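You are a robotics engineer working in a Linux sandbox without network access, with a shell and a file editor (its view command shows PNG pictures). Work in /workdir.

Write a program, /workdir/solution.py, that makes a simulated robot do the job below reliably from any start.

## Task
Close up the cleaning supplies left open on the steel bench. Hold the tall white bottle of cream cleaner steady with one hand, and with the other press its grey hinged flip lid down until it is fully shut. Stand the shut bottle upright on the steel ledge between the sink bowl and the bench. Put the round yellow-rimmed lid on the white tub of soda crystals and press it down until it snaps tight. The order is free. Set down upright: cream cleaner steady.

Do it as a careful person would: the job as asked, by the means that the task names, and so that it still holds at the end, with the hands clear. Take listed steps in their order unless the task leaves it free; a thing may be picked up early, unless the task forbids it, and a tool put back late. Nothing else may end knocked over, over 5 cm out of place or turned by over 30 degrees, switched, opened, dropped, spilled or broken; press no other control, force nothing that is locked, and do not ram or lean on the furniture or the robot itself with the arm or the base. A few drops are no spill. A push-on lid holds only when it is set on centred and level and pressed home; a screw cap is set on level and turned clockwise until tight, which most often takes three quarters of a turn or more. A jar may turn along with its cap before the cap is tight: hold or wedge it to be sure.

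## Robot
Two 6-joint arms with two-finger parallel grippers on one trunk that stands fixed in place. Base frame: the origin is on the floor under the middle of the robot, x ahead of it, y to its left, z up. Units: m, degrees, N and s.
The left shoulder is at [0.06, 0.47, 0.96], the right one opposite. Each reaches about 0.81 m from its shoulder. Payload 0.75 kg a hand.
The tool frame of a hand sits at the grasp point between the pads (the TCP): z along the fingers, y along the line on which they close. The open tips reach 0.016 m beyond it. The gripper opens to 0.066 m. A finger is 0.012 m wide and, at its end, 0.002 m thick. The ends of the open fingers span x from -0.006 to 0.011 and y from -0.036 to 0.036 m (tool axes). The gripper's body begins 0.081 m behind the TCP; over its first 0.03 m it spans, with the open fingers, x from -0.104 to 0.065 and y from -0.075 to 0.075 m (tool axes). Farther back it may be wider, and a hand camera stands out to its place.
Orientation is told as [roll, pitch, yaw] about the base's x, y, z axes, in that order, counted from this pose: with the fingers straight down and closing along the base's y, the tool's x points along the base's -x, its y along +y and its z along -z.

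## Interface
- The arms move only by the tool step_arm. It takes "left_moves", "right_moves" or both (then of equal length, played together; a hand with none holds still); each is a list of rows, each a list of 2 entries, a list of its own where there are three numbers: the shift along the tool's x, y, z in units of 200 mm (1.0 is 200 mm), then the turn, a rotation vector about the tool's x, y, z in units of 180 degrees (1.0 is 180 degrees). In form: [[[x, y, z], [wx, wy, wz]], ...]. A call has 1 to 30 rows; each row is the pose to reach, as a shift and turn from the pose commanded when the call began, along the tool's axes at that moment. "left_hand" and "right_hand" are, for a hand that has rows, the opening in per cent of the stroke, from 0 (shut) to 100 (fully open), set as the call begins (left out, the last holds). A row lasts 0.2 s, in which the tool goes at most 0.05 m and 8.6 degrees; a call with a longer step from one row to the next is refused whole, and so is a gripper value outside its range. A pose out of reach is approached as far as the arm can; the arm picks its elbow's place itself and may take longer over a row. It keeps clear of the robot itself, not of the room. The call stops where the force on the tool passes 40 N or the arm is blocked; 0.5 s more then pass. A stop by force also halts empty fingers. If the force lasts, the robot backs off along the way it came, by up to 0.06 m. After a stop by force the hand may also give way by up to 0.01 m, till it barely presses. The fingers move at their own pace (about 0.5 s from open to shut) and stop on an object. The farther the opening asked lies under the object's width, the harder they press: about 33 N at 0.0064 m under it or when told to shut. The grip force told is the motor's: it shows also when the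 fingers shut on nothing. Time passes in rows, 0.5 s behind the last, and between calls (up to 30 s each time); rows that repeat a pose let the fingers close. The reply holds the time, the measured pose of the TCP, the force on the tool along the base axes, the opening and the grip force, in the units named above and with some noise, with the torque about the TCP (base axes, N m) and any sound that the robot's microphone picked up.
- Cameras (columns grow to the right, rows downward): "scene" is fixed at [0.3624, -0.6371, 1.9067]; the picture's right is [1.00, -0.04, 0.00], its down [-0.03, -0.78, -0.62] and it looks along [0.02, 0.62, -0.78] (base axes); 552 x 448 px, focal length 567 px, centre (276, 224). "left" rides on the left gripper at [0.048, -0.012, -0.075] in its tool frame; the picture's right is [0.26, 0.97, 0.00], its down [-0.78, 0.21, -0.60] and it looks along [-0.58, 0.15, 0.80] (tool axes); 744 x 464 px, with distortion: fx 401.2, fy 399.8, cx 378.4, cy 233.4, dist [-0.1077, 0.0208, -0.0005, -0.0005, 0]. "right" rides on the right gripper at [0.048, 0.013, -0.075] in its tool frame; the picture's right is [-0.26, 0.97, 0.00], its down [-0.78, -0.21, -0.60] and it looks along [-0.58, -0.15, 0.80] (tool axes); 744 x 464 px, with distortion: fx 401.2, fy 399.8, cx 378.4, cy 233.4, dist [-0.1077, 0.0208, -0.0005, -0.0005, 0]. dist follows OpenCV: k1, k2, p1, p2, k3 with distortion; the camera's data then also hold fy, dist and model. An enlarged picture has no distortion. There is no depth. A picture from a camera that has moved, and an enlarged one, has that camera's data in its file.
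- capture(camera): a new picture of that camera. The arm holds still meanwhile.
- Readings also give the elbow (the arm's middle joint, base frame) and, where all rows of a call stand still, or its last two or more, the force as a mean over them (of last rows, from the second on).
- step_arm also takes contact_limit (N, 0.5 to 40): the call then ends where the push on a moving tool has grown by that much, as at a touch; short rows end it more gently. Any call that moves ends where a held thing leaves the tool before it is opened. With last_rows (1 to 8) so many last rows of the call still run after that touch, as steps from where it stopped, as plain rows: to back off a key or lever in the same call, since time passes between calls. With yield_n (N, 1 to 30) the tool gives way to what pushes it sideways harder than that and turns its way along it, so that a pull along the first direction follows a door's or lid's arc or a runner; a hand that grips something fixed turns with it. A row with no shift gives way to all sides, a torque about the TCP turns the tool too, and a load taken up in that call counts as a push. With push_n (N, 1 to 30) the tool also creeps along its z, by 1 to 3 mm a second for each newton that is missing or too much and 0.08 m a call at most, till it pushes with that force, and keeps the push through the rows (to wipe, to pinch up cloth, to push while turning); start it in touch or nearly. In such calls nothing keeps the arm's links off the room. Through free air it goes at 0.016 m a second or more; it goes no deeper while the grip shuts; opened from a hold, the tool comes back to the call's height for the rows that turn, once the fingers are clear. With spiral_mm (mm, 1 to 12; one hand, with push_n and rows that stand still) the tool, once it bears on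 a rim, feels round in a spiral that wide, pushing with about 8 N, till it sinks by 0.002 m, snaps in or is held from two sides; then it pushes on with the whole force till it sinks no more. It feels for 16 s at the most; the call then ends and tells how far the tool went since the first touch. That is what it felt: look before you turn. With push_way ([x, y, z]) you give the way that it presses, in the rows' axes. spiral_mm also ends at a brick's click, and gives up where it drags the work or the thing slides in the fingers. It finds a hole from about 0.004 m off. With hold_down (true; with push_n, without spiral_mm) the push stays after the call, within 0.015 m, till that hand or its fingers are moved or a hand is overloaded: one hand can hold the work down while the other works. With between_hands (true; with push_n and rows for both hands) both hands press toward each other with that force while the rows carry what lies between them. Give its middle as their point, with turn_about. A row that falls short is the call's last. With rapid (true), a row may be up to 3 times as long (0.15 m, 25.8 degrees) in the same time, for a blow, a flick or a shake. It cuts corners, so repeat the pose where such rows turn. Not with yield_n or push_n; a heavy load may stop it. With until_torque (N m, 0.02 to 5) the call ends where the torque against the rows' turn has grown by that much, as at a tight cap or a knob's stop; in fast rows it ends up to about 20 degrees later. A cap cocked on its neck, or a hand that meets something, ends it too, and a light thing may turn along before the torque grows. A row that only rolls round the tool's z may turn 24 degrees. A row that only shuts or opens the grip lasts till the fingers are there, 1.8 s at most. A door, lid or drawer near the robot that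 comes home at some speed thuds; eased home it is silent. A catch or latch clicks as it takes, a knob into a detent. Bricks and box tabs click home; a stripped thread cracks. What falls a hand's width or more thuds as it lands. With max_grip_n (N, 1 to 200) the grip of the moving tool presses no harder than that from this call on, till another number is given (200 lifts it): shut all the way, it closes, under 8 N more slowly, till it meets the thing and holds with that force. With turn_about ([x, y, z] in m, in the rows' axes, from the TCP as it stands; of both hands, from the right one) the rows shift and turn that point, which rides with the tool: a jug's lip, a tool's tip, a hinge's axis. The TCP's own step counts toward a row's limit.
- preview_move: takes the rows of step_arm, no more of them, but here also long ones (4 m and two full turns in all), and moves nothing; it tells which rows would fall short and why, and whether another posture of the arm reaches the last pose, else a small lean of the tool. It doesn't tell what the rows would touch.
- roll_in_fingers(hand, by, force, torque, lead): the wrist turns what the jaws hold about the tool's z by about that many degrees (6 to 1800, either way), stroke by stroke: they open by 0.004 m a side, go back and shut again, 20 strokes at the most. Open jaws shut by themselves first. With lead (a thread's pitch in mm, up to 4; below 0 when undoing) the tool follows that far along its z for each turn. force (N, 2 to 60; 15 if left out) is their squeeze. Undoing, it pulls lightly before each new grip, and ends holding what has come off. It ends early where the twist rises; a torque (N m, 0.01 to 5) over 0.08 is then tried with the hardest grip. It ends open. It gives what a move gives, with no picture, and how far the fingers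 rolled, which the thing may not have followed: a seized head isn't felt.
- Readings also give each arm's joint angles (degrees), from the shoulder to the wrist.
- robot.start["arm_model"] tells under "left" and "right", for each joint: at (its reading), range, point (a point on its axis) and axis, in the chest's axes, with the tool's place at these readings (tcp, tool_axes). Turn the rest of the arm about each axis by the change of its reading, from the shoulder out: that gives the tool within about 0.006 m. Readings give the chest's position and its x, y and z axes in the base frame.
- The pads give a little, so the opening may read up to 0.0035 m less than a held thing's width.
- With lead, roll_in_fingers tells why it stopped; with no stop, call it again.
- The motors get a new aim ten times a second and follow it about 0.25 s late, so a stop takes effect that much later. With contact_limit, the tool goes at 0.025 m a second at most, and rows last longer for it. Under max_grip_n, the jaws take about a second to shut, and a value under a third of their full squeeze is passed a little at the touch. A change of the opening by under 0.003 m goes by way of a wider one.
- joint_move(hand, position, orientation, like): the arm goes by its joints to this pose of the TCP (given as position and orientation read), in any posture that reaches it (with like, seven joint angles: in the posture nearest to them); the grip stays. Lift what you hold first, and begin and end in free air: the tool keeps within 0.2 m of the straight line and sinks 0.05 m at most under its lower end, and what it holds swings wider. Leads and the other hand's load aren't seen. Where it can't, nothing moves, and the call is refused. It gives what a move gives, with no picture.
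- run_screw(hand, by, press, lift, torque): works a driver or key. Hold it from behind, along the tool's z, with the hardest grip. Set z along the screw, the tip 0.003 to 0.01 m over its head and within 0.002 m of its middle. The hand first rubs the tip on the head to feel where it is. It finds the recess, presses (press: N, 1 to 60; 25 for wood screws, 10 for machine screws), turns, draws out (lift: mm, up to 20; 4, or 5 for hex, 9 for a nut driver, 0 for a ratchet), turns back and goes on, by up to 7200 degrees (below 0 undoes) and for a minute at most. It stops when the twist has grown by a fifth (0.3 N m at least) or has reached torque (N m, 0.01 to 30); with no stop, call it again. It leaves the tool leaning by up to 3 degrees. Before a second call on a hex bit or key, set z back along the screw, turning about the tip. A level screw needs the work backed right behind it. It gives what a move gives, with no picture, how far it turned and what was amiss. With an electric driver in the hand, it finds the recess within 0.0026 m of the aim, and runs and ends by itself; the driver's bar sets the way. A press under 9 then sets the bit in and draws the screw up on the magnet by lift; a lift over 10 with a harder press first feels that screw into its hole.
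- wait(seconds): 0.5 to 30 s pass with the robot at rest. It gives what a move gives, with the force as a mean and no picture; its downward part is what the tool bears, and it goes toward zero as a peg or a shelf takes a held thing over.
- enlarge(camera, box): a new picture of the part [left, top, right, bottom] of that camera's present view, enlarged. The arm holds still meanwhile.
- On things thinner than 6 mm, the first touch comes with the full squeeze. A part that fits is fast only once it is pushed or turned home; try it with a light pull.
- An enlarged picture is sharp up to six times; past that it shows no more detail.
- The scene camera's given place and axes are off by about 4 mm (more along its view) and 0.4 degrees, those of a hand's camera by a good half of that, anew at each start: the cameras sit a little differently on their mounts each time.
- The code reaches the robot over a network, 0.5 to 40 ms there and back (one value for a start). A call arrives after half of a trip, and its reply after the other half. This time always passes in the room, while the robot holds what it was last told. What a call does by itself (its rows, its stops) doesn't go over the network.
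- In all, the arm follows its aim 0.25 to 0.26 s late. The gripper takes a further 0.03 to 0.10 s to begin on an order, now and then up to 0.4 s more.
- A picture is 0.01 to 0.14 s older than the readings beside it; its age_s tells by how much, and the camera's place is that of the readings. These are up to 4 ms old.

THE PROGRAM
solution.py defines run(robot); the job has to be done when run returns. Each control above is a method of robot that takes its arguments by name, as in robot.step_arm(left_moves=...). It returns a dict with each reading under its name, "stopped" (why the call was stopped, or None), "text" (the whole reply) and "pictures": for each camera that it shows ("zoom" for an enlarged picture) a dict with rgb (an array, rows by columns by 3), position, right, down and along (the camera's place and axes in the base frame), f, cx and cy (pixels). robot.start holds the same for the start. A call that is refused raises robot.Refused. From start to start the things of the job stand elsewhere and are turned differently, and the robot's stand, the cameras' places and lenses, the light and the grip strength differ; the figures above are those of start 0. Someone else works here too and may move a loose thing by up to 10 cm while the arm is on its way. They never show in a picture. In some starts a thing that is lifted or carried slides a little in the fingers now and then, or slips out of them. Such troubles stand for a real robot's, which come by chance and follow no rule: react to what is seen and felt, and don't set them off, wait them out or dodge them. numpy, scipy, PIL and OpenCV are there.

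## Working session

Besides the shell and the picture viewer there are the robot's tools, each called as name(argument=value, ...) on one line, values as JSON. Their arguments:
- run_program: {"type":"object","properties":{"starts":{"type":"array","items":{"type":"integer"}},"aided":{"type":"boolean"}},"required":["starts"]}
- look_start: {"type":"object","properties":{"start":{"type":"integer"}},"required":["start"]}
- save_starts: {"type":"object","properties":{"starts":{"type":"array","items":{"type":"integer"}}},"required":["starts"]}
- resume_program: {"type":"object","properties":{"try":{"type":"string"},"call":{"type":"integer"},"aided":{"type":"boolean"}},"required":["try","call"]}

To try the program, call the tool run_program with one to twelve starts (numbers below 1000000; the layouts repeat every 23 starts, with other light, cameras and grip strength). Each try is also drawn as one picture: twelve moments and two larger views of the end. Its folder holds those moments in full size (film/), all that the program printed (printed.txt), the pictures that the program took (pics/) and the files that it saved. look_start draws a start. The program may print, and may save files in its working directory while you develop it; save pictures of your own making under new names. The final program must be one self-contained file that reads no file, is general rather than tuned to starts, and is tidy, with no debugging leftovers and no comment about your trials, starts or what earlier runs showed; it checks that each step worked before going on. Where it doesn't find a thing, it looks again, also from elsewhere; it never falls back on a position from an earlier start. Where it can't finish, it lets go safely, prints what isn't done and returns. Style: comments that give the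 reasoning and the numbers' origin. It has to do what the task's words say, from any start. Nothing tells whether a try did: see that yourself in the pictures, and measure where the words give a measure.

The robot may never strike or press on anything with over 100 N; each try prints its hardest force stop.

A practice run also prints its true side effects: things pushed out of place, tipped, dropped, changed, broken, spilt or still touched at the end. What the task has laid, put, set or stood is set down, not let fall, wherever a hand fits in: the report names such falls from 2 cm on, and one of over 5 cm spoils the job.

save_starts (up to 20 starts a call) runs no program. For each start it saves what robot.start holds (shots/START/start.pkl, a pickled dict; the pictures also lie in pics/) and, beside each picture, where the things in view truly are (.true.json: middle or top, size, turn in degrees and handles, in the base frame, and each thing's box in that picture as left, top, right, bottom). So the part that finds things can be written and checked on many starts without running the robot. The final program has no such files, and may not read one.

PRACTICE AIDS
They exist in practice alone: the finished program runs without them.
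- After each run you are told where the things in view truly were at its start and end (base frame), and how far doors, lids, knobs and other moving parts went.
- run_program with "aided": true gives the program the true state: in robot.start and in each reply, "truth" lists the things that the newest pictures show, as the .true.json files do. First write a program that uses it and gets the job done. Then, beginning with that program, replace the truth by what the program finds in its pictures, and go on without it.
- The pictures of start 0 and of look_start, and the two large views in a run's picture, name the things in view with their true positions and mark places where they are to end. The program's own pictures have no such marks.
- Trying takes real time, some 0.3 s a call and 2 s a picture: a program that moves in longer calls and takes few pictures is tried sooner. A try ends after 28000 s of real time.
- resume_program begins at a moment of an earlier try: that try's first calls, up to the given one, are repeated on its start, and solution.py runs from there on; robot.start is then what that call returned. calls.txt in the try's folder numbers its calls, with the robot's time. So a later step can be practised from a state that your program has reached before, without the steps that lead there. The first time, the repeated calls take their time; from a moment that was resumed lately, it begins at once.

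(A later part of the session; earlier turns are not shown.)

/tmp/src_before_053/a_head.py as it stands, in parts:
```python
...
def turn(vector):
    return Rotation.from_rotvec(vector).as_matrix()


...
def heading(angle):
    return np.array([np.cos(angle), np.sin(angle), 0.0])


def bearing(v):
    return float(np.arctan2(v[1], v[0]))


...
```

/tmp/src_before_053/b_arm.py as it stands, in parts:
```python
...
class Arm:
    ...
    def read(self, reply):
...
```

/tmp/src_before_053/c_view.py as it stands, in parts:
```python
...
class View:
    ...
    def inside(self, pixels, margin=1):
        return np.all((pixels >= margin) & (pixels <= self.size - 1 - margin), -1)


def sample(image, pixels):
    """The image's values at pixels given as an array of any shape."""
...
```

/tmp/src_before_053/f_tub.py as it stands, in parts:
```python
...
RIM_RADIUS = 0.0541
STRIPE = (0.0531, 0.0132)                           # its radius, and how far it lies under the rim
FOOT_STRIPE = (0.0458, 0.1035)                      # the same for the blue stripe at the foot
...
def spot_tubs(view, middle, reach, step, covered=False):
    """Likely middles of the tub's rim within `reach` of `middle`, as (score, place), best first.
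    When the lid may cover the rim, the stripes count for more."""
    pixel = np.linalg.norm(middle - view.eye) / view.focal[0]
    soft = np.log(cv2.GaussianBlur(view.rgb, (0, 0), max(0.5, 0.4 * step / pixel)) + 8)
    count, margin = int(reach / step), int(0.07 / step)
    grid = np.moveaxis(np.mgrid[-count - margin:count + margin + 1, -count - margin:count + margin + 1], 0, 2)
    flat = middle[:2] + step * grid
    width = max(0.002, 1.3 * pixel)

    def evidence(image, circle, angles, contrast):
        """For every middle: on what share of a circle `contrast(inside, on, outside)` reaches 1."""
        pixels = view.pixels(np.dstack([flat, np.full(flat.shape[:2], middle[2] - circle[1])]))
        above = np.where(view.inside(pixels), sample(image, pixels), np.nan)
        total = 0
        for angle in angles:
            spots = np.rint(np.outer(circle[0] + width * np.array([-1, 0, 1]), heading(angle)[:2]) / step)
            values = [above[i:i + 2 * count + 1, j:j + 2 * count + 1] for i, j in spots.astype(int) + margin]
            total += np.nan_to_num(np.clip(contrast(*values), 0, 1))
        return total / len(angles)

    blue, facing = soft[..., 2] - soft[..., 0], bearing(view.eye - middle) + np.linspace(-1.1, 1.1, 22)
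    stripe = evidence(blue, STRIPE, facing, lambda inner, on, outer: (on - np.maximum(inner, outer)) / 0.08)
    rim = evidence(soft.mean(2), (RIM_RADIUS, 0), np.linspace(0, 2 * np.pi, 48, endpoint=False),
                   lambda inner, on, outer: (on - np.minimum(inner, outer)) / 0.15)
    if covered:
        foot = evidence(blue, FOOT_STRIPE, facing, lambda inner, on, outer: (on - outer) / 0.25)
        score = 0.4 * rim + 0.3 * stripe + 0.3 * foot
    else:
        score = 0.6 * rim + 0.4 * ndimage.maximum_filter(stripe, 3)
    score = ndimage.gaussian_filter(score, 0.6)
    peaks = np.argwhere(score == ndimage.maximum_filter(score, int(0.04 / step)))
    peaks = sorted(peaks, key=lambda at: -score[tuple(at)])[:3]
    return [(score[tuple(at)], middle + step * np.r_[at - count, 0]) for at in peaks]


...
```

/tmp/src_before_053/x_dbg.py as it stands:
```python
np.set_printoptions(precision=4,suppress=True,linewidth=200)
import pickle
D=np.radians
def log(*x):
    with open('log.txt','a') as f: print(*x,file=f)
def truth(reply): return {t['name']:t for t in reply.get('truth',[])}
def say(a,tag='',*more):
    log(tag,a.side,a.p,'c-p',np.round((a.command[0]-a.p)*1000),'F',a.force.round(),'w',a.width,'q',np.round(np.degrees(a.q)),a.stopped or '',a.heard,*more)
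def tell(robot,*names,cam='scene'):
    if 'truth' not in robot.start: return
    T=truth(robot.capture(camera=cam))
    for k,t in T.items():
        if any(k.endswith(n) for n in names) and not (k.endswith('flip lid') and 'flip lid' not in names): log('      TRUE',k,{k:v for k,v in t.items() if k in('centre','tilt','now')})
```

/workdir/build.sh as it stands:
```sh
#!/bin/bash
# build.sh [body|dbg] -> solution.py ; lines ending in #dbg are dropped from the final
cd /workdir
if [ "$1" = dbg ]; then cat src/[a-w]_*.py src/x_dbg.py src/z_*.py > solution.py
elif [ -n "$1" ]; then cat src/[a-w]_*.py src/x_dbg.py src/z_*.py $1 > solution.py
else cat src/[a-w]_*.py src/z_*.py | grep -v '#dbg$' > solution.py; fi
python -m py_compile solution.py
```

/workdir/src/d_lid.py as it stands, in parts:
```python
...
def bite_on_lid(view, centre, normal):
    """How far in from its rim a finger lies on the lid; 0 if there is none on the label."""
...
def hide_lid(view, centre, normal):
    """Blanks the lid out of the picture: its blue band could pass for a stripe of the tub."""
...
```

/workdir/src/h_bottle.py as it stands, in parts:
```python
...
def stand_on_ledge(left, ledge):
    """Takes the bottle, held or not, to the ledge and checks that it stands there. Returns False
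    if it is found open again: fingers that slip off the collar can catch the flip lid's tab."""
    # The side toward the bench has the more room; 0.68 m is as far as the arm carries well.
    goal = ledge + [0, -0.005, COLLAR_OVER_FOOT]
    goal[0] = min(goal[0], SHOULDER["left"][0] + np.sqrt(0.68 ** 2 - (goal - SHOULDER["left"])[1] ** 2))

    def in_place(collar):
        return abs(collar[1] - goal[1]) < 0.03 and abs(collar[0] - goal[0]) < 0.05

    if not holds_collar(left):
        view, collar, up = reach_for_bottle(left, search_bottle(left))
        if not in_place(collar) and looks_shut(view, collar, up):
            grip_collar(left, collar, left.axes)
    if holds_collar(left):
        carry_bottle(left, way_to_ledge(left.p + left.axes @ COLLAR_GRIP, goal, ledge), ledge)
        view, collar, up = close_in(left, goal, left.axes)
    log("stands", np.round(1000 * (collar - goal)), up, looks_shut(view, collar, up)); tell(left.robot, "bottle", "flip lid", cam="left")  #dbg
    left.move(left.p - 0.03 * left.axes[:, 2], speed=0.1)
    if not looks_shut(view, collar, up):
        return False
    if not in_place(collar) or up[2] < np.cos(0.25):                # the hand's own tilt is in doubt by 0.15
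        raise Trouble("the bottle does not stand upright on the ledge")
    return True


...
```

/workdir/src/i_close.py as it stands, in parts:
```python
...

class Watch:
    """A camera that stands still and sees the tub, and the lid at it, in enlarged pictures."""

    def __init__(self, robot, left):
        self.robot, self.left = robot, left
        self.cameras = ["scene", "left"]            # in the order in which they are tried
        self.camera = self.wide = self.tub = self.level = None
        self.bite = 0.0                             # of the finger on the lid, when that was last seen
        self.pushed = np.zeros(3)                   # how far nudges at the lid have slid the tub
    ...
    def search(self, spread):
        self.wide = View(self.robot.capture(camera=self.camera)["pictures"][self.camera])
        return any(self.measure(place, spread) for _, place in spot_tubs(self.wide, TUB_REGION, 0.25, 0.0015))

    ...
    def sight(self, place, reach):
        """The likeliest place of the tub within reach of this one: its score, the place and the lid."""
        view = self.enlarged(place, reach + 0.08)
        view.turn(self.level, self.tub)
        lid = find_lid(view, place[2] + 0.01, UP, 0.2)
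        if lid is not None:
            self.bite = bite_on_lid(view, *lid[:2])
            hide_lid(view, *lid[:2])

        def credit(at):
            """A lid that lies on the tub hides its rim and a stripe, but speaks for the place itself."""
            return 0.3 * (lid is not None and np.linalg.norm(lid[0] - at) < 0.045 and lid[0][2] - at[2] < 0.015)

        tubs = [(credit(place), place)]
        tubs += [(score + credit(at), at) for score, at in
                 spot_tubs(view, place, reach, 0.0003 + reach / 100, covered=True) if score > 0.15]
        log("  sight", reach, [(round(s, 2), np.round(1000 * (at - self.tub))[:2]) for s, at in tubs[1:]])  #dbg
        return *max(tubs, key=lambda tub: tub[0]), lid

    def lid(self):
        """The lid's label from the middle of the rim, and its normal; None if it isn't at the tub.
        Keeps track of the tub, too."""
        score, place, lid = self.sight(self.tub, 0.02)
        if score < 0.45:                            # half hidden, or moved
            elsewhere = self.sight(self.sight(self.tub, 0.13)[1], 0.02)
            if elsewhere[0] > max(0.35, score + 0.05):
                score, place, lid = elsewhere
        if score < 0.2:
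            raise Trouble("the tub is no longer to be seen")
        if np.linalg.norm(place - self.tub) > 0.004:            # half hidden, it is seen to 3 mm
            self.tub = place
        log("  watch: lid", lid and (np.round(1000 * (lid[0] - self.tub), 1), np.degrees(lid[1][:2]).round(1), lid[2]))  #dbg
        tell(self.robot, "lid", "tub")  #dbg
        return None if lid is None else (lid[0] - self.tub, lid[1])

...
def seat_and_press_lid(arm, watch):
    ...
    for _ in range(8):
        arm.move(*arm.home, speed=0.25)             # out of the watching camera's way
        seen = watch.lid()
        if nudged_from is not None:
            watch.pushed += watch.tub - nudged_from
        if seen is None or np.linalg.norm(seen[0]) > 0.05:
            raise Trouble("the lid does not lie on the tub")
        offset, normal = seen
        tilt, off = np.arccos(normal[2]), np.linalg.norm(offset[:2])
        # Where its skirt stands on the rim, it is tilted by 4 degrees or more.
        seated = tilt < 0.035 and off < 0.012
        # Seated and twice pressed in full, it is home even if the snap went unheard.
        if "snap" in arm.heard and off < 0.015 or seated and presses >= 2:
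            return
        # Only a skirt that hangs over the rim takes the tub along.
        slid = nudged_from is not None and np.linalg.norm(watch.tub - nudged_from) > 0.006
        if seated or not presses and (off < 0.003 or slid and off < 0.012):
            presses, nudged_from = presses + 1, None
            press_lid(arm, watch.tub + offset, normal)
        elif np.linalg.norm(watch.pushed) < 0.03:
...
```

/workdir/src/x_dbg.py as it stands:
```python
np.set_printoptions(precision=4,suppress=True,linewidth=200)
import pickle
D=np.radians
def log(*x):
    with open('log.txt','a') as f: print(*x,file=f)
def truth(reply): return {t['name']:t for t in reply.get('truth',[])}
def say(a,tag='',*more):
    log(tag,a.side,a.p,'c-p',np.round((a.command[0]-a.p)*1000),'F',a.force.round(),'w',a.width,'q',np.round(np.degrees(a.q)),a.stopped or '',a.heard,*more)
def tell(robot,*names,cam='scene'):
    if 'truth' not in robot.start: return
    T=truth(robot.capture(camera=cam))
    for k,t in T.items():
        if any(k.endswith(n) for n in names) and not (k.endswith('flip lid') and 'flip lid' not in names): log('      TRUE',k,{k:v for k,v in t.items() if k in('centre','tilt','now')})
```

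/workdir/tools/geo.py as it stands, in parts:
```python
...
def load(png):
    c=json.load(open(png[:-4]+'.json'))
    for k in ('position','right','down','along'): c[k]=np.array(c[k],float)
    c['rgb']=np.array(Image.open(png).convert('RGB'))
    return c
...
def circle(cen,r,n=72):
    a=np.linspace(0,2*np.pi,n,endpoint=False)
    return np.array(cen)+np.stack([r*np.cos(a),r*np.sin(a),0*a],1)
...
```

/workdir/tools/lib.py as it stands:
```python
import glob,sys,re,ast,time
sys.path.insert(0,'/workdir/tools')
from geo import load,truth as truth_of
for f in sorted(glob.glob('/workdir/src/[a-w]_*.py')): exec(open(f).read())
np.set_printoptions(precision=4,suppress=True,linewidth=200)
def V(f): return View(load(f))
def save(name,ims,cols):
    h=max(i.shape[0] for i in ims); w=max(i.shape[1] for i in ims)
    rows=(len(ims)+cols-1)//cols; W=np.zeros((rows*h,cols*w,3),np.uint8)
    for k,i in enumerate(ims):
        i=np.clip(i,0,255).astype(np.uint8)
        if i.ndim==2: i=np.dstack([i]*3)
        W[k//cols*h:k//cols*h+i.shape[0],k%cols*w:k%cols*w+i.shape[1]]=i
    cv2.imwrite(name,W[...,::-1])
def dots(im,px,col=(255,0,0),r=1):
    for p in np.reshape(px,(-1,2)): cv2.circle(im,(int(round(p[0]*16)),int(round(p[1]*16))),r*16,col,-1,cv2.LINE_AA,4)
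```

```bash
cd /workdir && cat > /tmp/ev.py <<'E'
exec(open('/workdir/tools/lib.py').read())
def log(*a): pass
import pickle
S=pickle.load(open('/tmp/cov.pkl','rb'))
def maps(view, middle, reach, step):
    pixel = np.linalg.norm(middle - view.eye) / view.focal[0]
    soft = np.log(cv2.GaussianBlur(view.rgb, (0, 0), max(0.5, 0.4 * step / pixel)) + 8)
    count, margin = int(reach / step), int(0.07 / step)
    grid = np.moveaxis(np.mgrid[-count - margin:count + margin + 1, -count - margin:count + margin + 1], 0, 2)
    flat = middle[:2] + step * grid
    width = max(0.002, 1.3 * pixel)
    def evidence(image, circle, angles, contrast):
        pixels = view.pixels(np.dstack([flat, np.full(flat.shape[:2], middle[2] - circle[1])]))
        above = np.where(view.inside(pixels), sample(image, pixels), np.nan)
        total = hid = 0
        for angle in angles:
            spots = np.rint(np.outer(circle[0] + width * np.array([-1, 0, 1]), heading(angle)[:2]) / step)
            values = [above[i:i + 2 * count + 1, j:j + 2 * count + 1] for i, j in spots.astype(int) + margin]
            c=np.clip(contrast(*values), 0, 1)
            total += np.nan_to_num(c); hid+=np.isnan(c)
        return np.array([total / len(angles), hid/len(angles)],np.float32)
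    toward=bearing(view.eye - middle)
    blue, facing = soft[..., 2] - soft[..., 0], toward + np.linspace(-1.1, 1.1, 22)
    light=soft.mean(2)
    a=toward+np.linspace(0, 2 * np.pi, 48, endpoint=False); near=np.cos(a-toward)>np.cos(1.15)
    both=lambda inner, on, outer: (on - np.minimum(inner, outer)) / 0.15
    return dict(stripe=evidence(blue, STRIPE, facing, lambda inner, on, outer: (on - np.maximum(inner, outer)) / 0.08),
      rimfar=evidence(light,(RIM_RADIUS,0),a[~near],both),rimnear=evidence(light,(RIM_RADIUS,0),a[near],both),
      rimnear2=evidence(light,(RIM_RADIUS,0),a[near],lambda inner,on,outer:(on-inner)/.15+0*outer),
      foot=evidence(blue, FOOT_STRIPE, facing, lambda inner, on, outer: (on - outer) / 0.25),
      foot2=evidence(blue, FOOT_STRIPE, facing, lambda inner, on, outer: (on - outer) / 0.15),
      wall=evidence(light, FOOT_STRIPE, facing, lambda inner, on, outer: (inner - on) / 0.4),
      stripe2=evidence(light, STRIPE, facing, lambda inner, on, outer: (np.minimum(inner, outer)-on) / 0.05),
      share=near.mean())
out=[]
for s in S:
    if s['kind']=='tilted': continue
    v=V(s['f']); v.turn(s['level'],s['tub']); hide_lid(v,*s['lid'][:2])
    out.append((s,maps(v,s['true'],0.03,0.0006)))
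pickle.dump(out,open('/tmp/cov2.pkl','wb'))
E
time python /tmp/ev.py; cat > /tmp/ev2.py <<'E'
import pickle,numpy as np
from scipy import ndimage
O=pickle.load(open('/tmp/cov2.pkl','rb'))
def f(m,k,h): return m[k][0]+h*m[k][1]
def rim(m,h,k='rimnear'): return m['share']*f(m,k,h)+(1-m['share'])*f(m,'rimfar',h)
V={'old':lambda m:.4*rim(m,0)+.3*f(m,'stripe',0)+.3*f(m,'foot',0)}
for h in (0,.3,.45):
  V['hid%.2f'%h]=lambda m,h=h:.4*rim(m,h)+.3*f(m,'stripe',h)+.3*f(m,'foot',h)
  V['near2 hid%.2f'%h]=lambda m,h=h:.4*rim(m,h,'rimnear2')+.3*f(m,'stripe',h)+.3*f(m,'foot',h)
  V['wall hid%.2f'%h]=lambda m,h=h:.35*rim(m,h)+.25*f(m,'stripe',h)+.2*f(m,'foot',h)+.2*f(m,'wall',h)
  V['near2 wall hid%.2f'%h]=lambda m,h=h:.35*rim(m,h,'rimnear2')+.25*f(m,'stripe',h)+.2*f(m,'foot',h)+.2*f(m,'wall',h)
for n,fn in V.items():
    r={}
    for s,m in O:
        sc=ndimage.gaussian_filter(fn(m),.6); c=sc.shape[0]//2
        g=np.hypot(*(np.mgrid[:sc.shape[0],:sc.shape[1]]-c))*.6
        t=sc[g<5].max(); fl=sc[g>9].max()
        r.setdefault(s['kind'],[]).append((t,t-fl,g.flat[sc.argmax()]))
    print('%-20s'%n,*['| %s min %.2f margin %.2f %.2f bad %d'%(k,np.min(x,0)[0],np.min(x,0)[1],np.percentile(x,5,0)[1],(np.array(x)[:,2]>5).sum()) for k,x in r.items()])
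E
python /tmp/ev2.py
```

```text
old                  | held min 0.02 margin -0.47 0.01 bad 15 | laid min 0.18 margin -0.11 0.14 bad 1 | seated min 0.06 margin -0.08 -0.01 bad 17
hid0.00              | held min 0.02 margin -0.47 0.01 bad 15 | laid min 0.18 margin -0.11 0.14 bad 1 | seated min 0.06 margin -0.08 -0.01 bad 17
near2 hid0.00        | held min 0.02 margin -0.44 0.03 bad 11 | laid min 0.18 margin -0.09 0.18 bad 1 | seated min 0.05 margin -0.02 0.03 bad 10
wall hid0.00         | held min 0.01 margin -0.42 0.06 bad 11 | laid min 0.16 margin -0.09 0.15 bad 1 | seated min 0.05 margin -0.02 0.06 bad 7
near2 wall hid0.00   | held min 0.01 margin -0.38 0.08 bad 11 | laid min 0.16 margin -0.07 0.16 bad 1 | seated min 0.05 margin -0.02 0.09 bad 7
hid0.30              | held min 0.16 margin -0.46 0.06 bad 10 | laid min 0.36 margin -0.07 0.16 bad 1 | seated min 0.30 margin -0.01 0.09 bad 3
near2 hid0.30        | held min 0.13 margin -0.43 0.08 bad 10 | laid min 0.36 margin -0.05 0.17 bad 1 | seated min 0.30 margin -0.01 0.15 bad 3
wall hid0.30         | held min 0.14 margin -0.41 0.10 bad 10 | laid min 0.35 margin -0.03 0.15 bad 1 | seated min 0.30 margin -0.00 0.10 bad 3
near2 wall hid0.30   | held min 0.12 margin -0.38 0.10 bad 10 | laid min 0.34 margin -0.03 0.15 bad 1 | seated min 0.30 margin -0.01 0.10 bad 3
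hid0.45              | held min 0.17 margin -0.46 0.04 bad 10 | laid min 0.45 margin -0.05 0.14 bad 1 | seated min 0.43 margin -0.03 0.13 bad 3
near2 hid0.45        | held min 0.14 margin -0.42 0.04 bad 10 | laid min 0.44 margin -0.03 0.13 bad 1 | seated min 0.42 margin -0.03 0.13 bad 3
wall hid0.45         | held min 0.15 margin -0.41 0.06 bad 10 | laid min 0.45 margin -0.01 0.13 bad 1 | seated min 0.43 margin -0.02 0.09 bad 3
near2 wall hid0.45   | held min 0.13 margin -0.37 0.06 bad 10 | laid min 0.43 margin -0.02 0.11 bad 1 | seated min 0.43 margin -0.03 0.09 bad 3
real	1m48.114s
user	1m22.822s
sys	0m30.991s
```

```bash
cd /workdir && cat >> /tmp/ev2.py <<'E'
fn=V['near2 hid0.30']; print()
for s,m in O:
    sc=ndimage.gaussian_filter(fn(m),.6); c=sc.shape[0]//2
    g=np.hypot(*(np.mgrid[:sc.shape[0],:sc.shape[1]]-c))*.6
    t=sc[g<5].max(); fl=sc[g>9].max()
    if t-fl<.07: print(s['f'][14:],s['kind'],'%.2f %.2f'%(t,fl),(np.array(np.unravel_index(sc.argmax(),sc.shape))-c)*.6,np.round(1000*(s['lid'][0]-s['true'])),s['eye'].round(2))
for k in('held','laid','seated'):
    print(k,np.percentile([ndimage.gaussian_filter(fn(m),.6)[42:59,42:59].max() for s,m in O if s['kind']==k],[2,5,10,25,50]).round(2))
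E
python /tmp/ev2.py | tail -n 32
```

```text
wall hid0.30         | held min 0.14 margin -0.41 0.10 bad 10 | laid min 0.35 margin -0.03 0.15 bad 1 | seated min 0.30 margin -0.00 0.10 bad 3
near2 wall hid0.30   | held min 0.12 margin -0.38 0.10 bad 10 | laid min 0.34 margin -0.03 0.15 bad 1 | seated min 0.30 margin -0.01 0.10 bad 3
hid0.45              | held min 0.17 margin -0.46 0.04 bad 10 | laid min 0.45 margin -0.05 0.14 bad 1 | seated min 0.43 margin -0.03 0.13 bad 3
near2 hid0.45        | held min 0.14 margin -0.42 0.04 bad 10 | laid min 0.44 margin -0.03 0.13 bad 1 | seated min 0.42 margin -0.03 0.13 bad 3
wall hid0.45         | held min 0.15 margin -0.41 0.06 bad 10 | laid min 0.45 margin -0.01 0.13 bad 1 | seated min 0.43 margin -0.02 0.09 bad 3
near2 wall hid0.45   | held min 0.13 margin -0.37 0.06 bad 10 | laid min 0.43 margin -0.02 0.11 bad 1 | seated min 0.43 margin -0.03 0.09 bad 3

040_start41/pics/103_zoom.png held 0.36 0.42 [  3.6 -11.4] [-33.  26.  46.] [ 0.33 -0.42  1.99]
040_start41/pics/105_zoom.png held 0.36 0.42 [  3.6 -11.4] [-33.  27.  45.] [ 0.33 -0.42  1.99]
040_start41/pics/110_zoom.png held 0.32 0.44 [  3.6 -10.8] [-24.  -9.  49.] [ 0.33 -0.42  1.99]
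040_start41/pics/114_zoom.png held 0.33 0.45 [  4.2 -10.8] [-23. -12.  25.] [ 0.33 -0.42  1.99]
040_start41/pics/118_zoom.png held 0.34 0.45 [  3.6 -10.8] [-24.  -8.  25.] [ 0.33 -0.42  1.99]
040_start41/pics/131_zoom.png laid 0.36 0.41 [  4.8 -10.8] [-27. -13.   0.] [ 0.33 -0.42  1.99]
041_start44/pics/091_zoom.png held 0.38 0.32 [-2.4 -1.2] [-22. -31.  48.] [ 0.3  -0.59  1.9 ]
041_start44/pics/094_zoom.png held 0.39 0.32 [-3.  -1.2] [-22. -31.  48.] [ 0.3  -0.59  1.9 ]
043_start73/pics/122_zoom.png seated 0.36 0.32 [-1.2  1.2] [0. 0. 2.] [0.22 0.2  1.28]
043_start73/pics/124_zoom.png seated 0.35 0.32 [ 0.  -1.2] [0. 0. 4.] [0.22 0.2  1.28]
043_start73/pics/128_zoom.png seated 0.36 0.32 [-1.2  1.2] [0. 0. 2.] [0.22 0.2  1.28]
043_start73/pics/130_zoom.png seated 0.35 0.32 [-0.6 -1.8] [0. 0. 5.] [0.22 0.2  1.28]
043_start73/pics/137_zoom.png seated 0.38 0.32 [-1.2  1.8] [0. 0. 2.] [0.22 0.2  1.28]
043_start73/pics/155_zoom.png seated 0.30 0.31 [ 2.4 -8.4] [ 0.  0. 11.] [0.22 0.2  1.29]
045_start47/pics/169_zoom.png held 0.22 0.64 [ 7.8 -6.6] [-10. -17.  56.] [0.19 0.53 1.9 ]
045_start52/pics/232_zoom.png held 0.19 0.62 [ 8.4 10.2] [-38.  39.  61.] [0.17 0.67 1.78]
045_start63/pics/174_zoom.png held 0.23 0.44 [10.2  7.8] [-25. -26.  73.] [ 0.42 -0.91  2.15]
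046_start57/pics/168_zoom.png held 0.17 0.57 [ -6. -21.] [-37. -23.  62.] [0.   0.85 2.05]
046_start58/pics/179_zoom.png held 0.13 0.23 [-30.   21.6] [-64.  -4.  58.] [0.3  0.78 1.75]
056_start109/pics/135_zoom.png held 0.31 0.30 [-2.4 -2.4] [-17. -25.  54.] [ 0.3  -0.49  1.98]
056_start109/pics/213_zoom.png held 0.35 0.31 [ 0. -3.] [-25. -20.  51.] [ 0.3  -0.49  1.98]
056_start109/pics/288_zoom.png seated 0.35 0.28 [-2.4 -1.8] [0. 0. 3.] [ 0.3  -0.49  1.98]
held [0.33 0.39 0.46 0.62 0.69]
laid [0.45 0.47 0.55 0.6  0.63]
seated [0.35 0.41 0.45 0.47 0.48]
```

```bash
cd /workdir && python - <<'E'
def sub(f,a,b):
    s=open(f).read(); assert s.count(a)==1,(f,a,s.count(a)); open(f,'w').write(s.replace(a,b))
f='src/f_tub.py'
sub(f,'''    When the lid may cover the rim, the stripes count for more."""''','''    When the lid may cover the rim, the stripes count for more, and what is hidden counts a little:
    a tub in full view scores over 0.55, a hidden place 0.3 and other things less."""''')
sub(f,'''total += np.nan_to_num(np.clip(contrast(*values), 0, 1))''','''total += np.nan_to_num(np.clip(contrast(*values), 0, 1), nan=0.3 * covered)''')
sub(f,'''    blue, facing = soft[..., 2] - soft[..., 0], bearing(view.eye - middle) + np.linspace(-1.1, 1.1, 22)
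    stripe = evidence(blue, STRIPE, facing, lambda inner, on, outer: (on - np.maximum(inner, outer)) / 0.08)
    rim = evidence(soft.mean(2), (RIM_RADIUS, 0), np.linspace(0, 2 * np.pi, 48, endpoint=False),
                   lambda inner, on, outer: (on - np.minimum(inner, outer)) / 0.15)
    if covered:
        foot = evidence(blue, FOOT_STRIPE, facing, lambda inner, on, outer: (on - outer) / 0.25)
        score = 0.4 * rim + 0.3 * stripe + 0.3 * foot
    else:
        score = 0.6 * rim + 0.4 * ndimage.maximum_filter(stripe, 3)
''','''    def bright_line(inner, on, outer):
        return (on - np.minimum(inner, outer)) / 0.15

    light, blue = soft.mean(2), soft[..., 2] - soft[..., 0]
    toward = bearing(view.eye - middle)
    near, far = toward + np.linspace(-1.1, 1.1, 22), toward + np.pi + np.linspace(-1.9, 1.9, 30)
    stripe = evidence(blue, STRIPE, near, lambda inner, on, outer: (on - np.maximum(inner, outer)) / 0.08)
    if covered:
        # The near rim has the white wall outside it. What is darker on the outside is the foot.
        near_rim = evidence(light, (RIM_RADIUS, 0), near, lambda inner, on, outer: (on - inner) / 0.15)
        far_rim = evidence(light, (RIM_RADIUS, 0), far, bright_line)
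        foot = evidence(blue, FOOT_STRIPE, near, lambda inner, on, outer: (on - outer) / 0.25)
        unmoved = np.exp(-np.sum((step * grid[margin:-margin, margin:-margin] / 0.007) ** 2, 2))
        score = 0.15 * near_rim + 0.25 * far_rim + 0.3 * stripe + 0.3 * foot + 0.05 * unmoved
    else:
        rim = evidence(light, (RIM_RADIUS, 0), np.linspace(0, 2 * np.pi, 48, endpoint=False), bright_line)
        score = 0.6 * rim + 0.4 * ndimage.maximum_filter(stripe, 3)
''')
f='src/i_close.py'
s=open(f).read()
a=s.index("        if lid is not None:\n            self.bite"); b=s.index("    def lid(self):")
s=s[:a]+'''        if lid is not None:
            if lies_level(lid[1]) and abs(lid[0][2] - place[2]) < 0.012:
                return 1.0, np.r_[lid[0][:2], place[2]], lid
            self.bite = bite_on_lid(view, *lid[:2])
            hide_lid(view, *lid[:2])
        score, place = spot_tubs(view, place, reach, 0.0003 + reach / 100, covered=True)[0]
        log("  sight", reach, round(score, 2), np.round(1000 * (place - self.tub))[:2])  #dbg
        return score, place, lid

'''+s[b:]
open(f,'w').write(s)
sub(f,'''        if score < 0.45:                            # half hidden, or moved
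''','''        if score < 0.5:                             # half hidden, or moved
''')
sub(f,'max(0.35, score + 0.05)','max(0.45, score + 0.05)')
sub(f,'if score < 0.2:','if score < 0.3:')
sub(f,'''class Watch:''','''def lies_level(normal):
    """Only a lid that has dropped over the rim does. With its skirt on it, it tilts by 3 degrees or more."""
    return normal[2] > np.cos(np.radians(2))


class Watch:''')
sub(f,'''        tilt, off = np.arccos(normal[2]), np.linalg.norm(offset[:2])
        # Where its skirt stands on the rim, it is tilted by 4 degrees or more.
        seated = tilt < 0.035 and off < 0.012
''','''        off = np.linalg.norm(offset[:2])
        seated = lies_level(normal) and off < 0.012
''')
E
sed -n 1,100p src/i_close.py
cat > /tmp/ev3.py <<'E'
exec(open('/workdir/tools/lib.py').read())
def log(*a): pass
import pickle
S=pickle.load(open('/tmp/cov.pkl','rb'))
R={}
for s in S:
    if s['kind']=='tilted' or re.search('040_start41|04[56]_',s['f']): continue
    v=V(s['f']); v.turn(s['level'],s['tub']); hide_lid(v,*s['lid'][:2])
    sc,p=spot_tubs(v,s['true'],.02,.0005,covered=True)[0]
    e=1000*np.linalg.norm(p-s['true'])
    R.setdefault(s['kind'],[]).append((sc,e))
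    if e>4 or sc<.36: print(s['f'][14:],s['kind'],round(sc,2),np.round(1000*(p-s['true'])))
for k,x in R.items(): print(k,len(x),np.percentile(x,[0,2,10,50,98,100],axis=0).T.round(2))
E
time python /tmp/ev3.py
```

```text
# ---------------------------------------------------------------- the tub's lid

# The lid is wider than the gripper opens, and flat on top. So it is slid till it juts out over the
# bench's edge and is pinched there, one finger over its rim and one under.
INSET = 0.023                                       # of its middle; the edge is rounded for 0.008 m
BITE = 0.021                                        # this deep, its skirt hooks behind the lower pad
SET_BACK = BITE + 0.006                             # laid this far off centre, the finger clears the tub


def lies_level(normal):
    """Only a lid that has dropped over the rim does. With its skirt on it, it tilts by 3 degrees or more."""
    return normal[2] > np.cos(np.radians(2))


class Watch:
    """A camera that stands still and sees the tub, and the lid at it, in enlarged pictures."""

    def __init__(self, robot, left):
        self.robot, self.left = robot, left
        self.cameras = ["scene", "left"]            # in the order in which they are tried
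        self.camera = self.wide = self.tub = self.level = None
        self.bite = 0.0                             # of the finger on the lid, when that was last seen
        self.pushed = np.zeros(3)                   # how far nudges at the lid have slid the tub

    def find_tub(self):
        for self.camera in self.cameras:
            if self.camera == "scene":
                if self.search(0.007):
                    return
            # Aimed a second time, at the tub itself, the hand's camera has all of it in view.
            elif self.aim_and_search(TUB_REGION) and self.aim_and_search(self.tub):
                return
        raise Trouble("the open tub is not to be seen")

    def aim_and_search(self, place):
        """The left camera sees best at 15 degrees over the line of the fingers."""
        stand = np.array([0.28, 0.14, 1.25])
        way = unit(place - TUB_HEIGHT / 2 * UP - stand)
        self.left.move(stand, tool_axes(bearing(way), np.arcsin(-way[2]) + np.radians(15)), speed=0.25)
        return self.search(0.1)

    def search(self, spread):
        self.wide = View(self.robot.capture(camera=self.camera)["pictures"][self.camera])
        return any(self.measure(place, spread) for _, place in spot_tubs(self.wide, TUB_REGION, 0.25, 0.0015))

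    def enlarged(self, place, reach=0.1):
        half = max(reach * self.wide.focal[0] / np.linalg.norm(place - self.wide.eye), self.wide.size[1] / 12)
        pixel = np.clip(self.wide.pixels(place - 0.025 * UP), half, self.wide.size - half)
        box = [int(x) for x in np.r_[pixel - half, pixel + half]]
        return View(self.robot.enlarge(camera=self.camera, box=box)["pictures"]["zoom"])

    def measure(self, place, spread):
        """Finds the open tub's rim near this place. It is level, which corrects the camera's tilt."""
        view = self.enlarged(place)
        score, place = spot_tubs(view, place, 0.02, 0.001)[0]
        found = fit_tub(view, place, spread)
        log("tub", round(score, 2), found)  #dbg
        if found is None or score < 0.6 or abs(found[0][2] - place[2]) > 0.06:      # other things score under 0.45
            return False
        self.tub, self.level = found[0], levelled(found[1]).T
        return True

    def sight(self, place, reach):
        """The likeliest place of the tub within reach of this one: its score, the place and the lid."""
        view = self.enlarged(place, reach + 0.08)
        view.turn(self.level, self.tub)
        lid = find_lid(view, place[2] + 0.01, UP, 0.2)
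        if lid is not None:
            if lies_level(lid[1]) and abs(lid[0][2] - place[2]) < 0.012:
                return 1.0, np.r_[lid[0][:2], place[2]], lid
            self.bite = bite_on_lid(view, *lid[:2])
            hide_lid(view, *lid[:2])
        score, place = spot_tubs(view, place, reach, 0.0003 + reach / 100, covered=True)[0]
        log("  sight", reach, round(score, 2), np.round(1000 * (place - self.tub))[:2])  #dbg
        return score, place, lid

    def lid(self):
        """The lid's label from the middle of the rim, and its normal; None if it isn't at the tub.
        Keeps track of the tub, too."""
        score, place, lid = self.sight(self.tub, 0.02)
        if score < 0.5:                             # half hidden, or moved
            elsewhere = self.sight(self.sight(self.tub, 0.13)[1], 0.02)
            if elsewhere[0] > max(0.45, score + 0.05):
                score, place, lid = elsewhere
        if score < 0.3:
            raise Trouble("the tub is no longer to be seen")
        if np.linalg.norm(place - self.tub) > 0.004:            # half hidden, it is seen to 3 mm
            self.tub = place
        log("  watch: lid", lid and (np.round(1000 * (lid[0] - self.tub), 1), np.degrees(lid[1][:2]).round(1), lid[2]))  #dbg
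        tell(self.robot, "lid", "tub")  #dbg
        return None if lid is None else (lid[0] - self.tub, lid[1])

    def lid_lies_on_tub(self):
        with contextlib.suppress(Trouble):
            seen = self.tub is not None and self.lid()
            return bool(seen) and np.linalg.norm(seen[0]) < 0.05
        return False


def see_lid(arm, height, normal=UP):
043_start73/pics/155_zoom.png seated 0.34 [ 1. -1.  0.]
056_start109/pics/135_zoom.png held 0.35 [-1. -4.  0.]
held 298 [[0.35 0.43 0.53 0.75 0.88 0.91]
 [0.   0.   0.5  0.5  2.92 3.54]]
laid 89 [[0.46 0.5  0.61 0.68 0.77 0.78]
 [0.   0.38 0.5  0.71 2.5  3.  ]]
seated 180 [[0.34 0.41 0.5  0.53 0.63 0.64]
 [0.   0.   0.71 2.06 3.35 3.61]]
real	1m7.788s
user	0m52.315s
sys	0m17.904s
```

```bash
cd /workdir && sed -i 's/goal = ledge + \[0, -0.005, COLLAR_OVER_FOOT\]/goal = ledge + [0, -0.01, COLLAR_OVER_FOOT]/' src/h_bottle.py; grep -v "spot\|match\|sight\|^carry" runs/056_start102/log.txt | cut -c1-150 | head -32; grep -c "^carry" runs/056_start102/log.txt; grep "^carry" runs/056_start102/log.txt | awk '{print $NF}' | tr '\n' ' '; ./build.sh dbg
```

```text
edges [0.296] [0.4586]
ledge [0.651  0.2668 0.88  ]
search -52 [0.4951 0.0417 1.1665]
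  collar left [0.4906 0.0361 1.1633] in tool [-44.9  -6.7 159.9]
tub 0.97 None
tub 0.36 None
tub 0.42 None
tub 0.93 (array([ 0.4614, -0.1095,  0.9978]), array([-0.008 ,  0.0003,  1.    ]))
tub 0.76 (array([ 0.4628, -0.1103,  1.0007]), array([-0.0132,  0.0057,  0.9999]))
bring to [0.4506 0.0161 1.1633] tub [ 0.4628 -0.1103  1.0007]
  collar left [0.4897 0.0348 1.1666] in tool [-42.1  -0.  159.8]
  collar left [0.4843 0.0321 1.1652] in tool [  2.5 -10.6  59.1]
  collar left [0.4846 0.034  1.1677] in tool [  9.5 -17.5  60.7]
  collar left [0.483  0.0312 1.1642] in tool [ 0.4  4.2 57.9]
  collar left [0.4845 0.0303 1.1642] in tool [-0.5 -2.  21.3]
grip left [0.4784 0.0338 1.1677] c-p [-0. -1. 10.] F [-5.  8.  1.] w 0.0327 q [-47.  11.  79.   4.  20.  -5.]  
down left [0.4472 0.0192 1.1675] c-p [-4.  3.  9.] F [ 10. -13.  11.] w 0.0328 q [-50.   9.  84.   2.  15.  -3.]   1.1557
  collar left [0.4562 0.0227 1.1651] in tool [-37.9   6.2 158.6]
  collar right [0.4587 0.0238 1.1657] in tool [-44.7   0.7 159. ]
  collar right [0.4541 0.0248 1.1649] in tool [ 1.7  3.7 58.5]
  collar right [0.4517 0.0248 1.1663] in tool [ 6.2 -5.2 56.9]
  collar left [0.4546 0.0177 1.1644] in tool [ 3.9 -4.4 66.6]
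  collar left [0.4564 0.0195 1.1635] in tool [  5.  -14.8  64.8]
hinge 45.0 open 50.0 1.32 dip 20.0
  collar left [0.4537 0.0166 1.1635] in tool [ 3.8 -2.4 22.8]
grip left [0.4498 0.0196 1.1679] c-p [ 0. -1. 12.] F [-8. 10.  0.] w 0.0318 q [-48.  10.  82. -12.  18.  12.]  
swept right [0.4421 0.0108 1.2046] c-p [-5. -6. 21.] F [14. 17. 11.] w 0.0 q [51. 14. 70.  2. 26. -1.]  heard: click
pressed right [0.4428 0.0114 1.2043] c-p [-0.  1. -9.] F [ 9. 10. 18.] w 0.0 q [51. 13. 71.  1. 24. -1.]  heard: click 0.7
down left [0.6482 0.2638 1.1602] c-p [-3.  2.  4.] F [16. -6. 14.] w 0.0312 q [-19.  15.  78.  -0.  16.   0.]   1.1479
  collar left [0.6522 0.2635 1.157 ] in tool [-1.1 -0.5 60.3]
  collar left [0.6505 0.2666 1.1586] in tool [-0.2 -7.1 58.3]
  collar left [0.651  0.2622 1.1567] in tool [-0.1 11.  60.7]
24
10 11 11 16 19 17 14 15 17 15 15 17 17 18 18 16 14 19 18 16 16 16 16 15 
```

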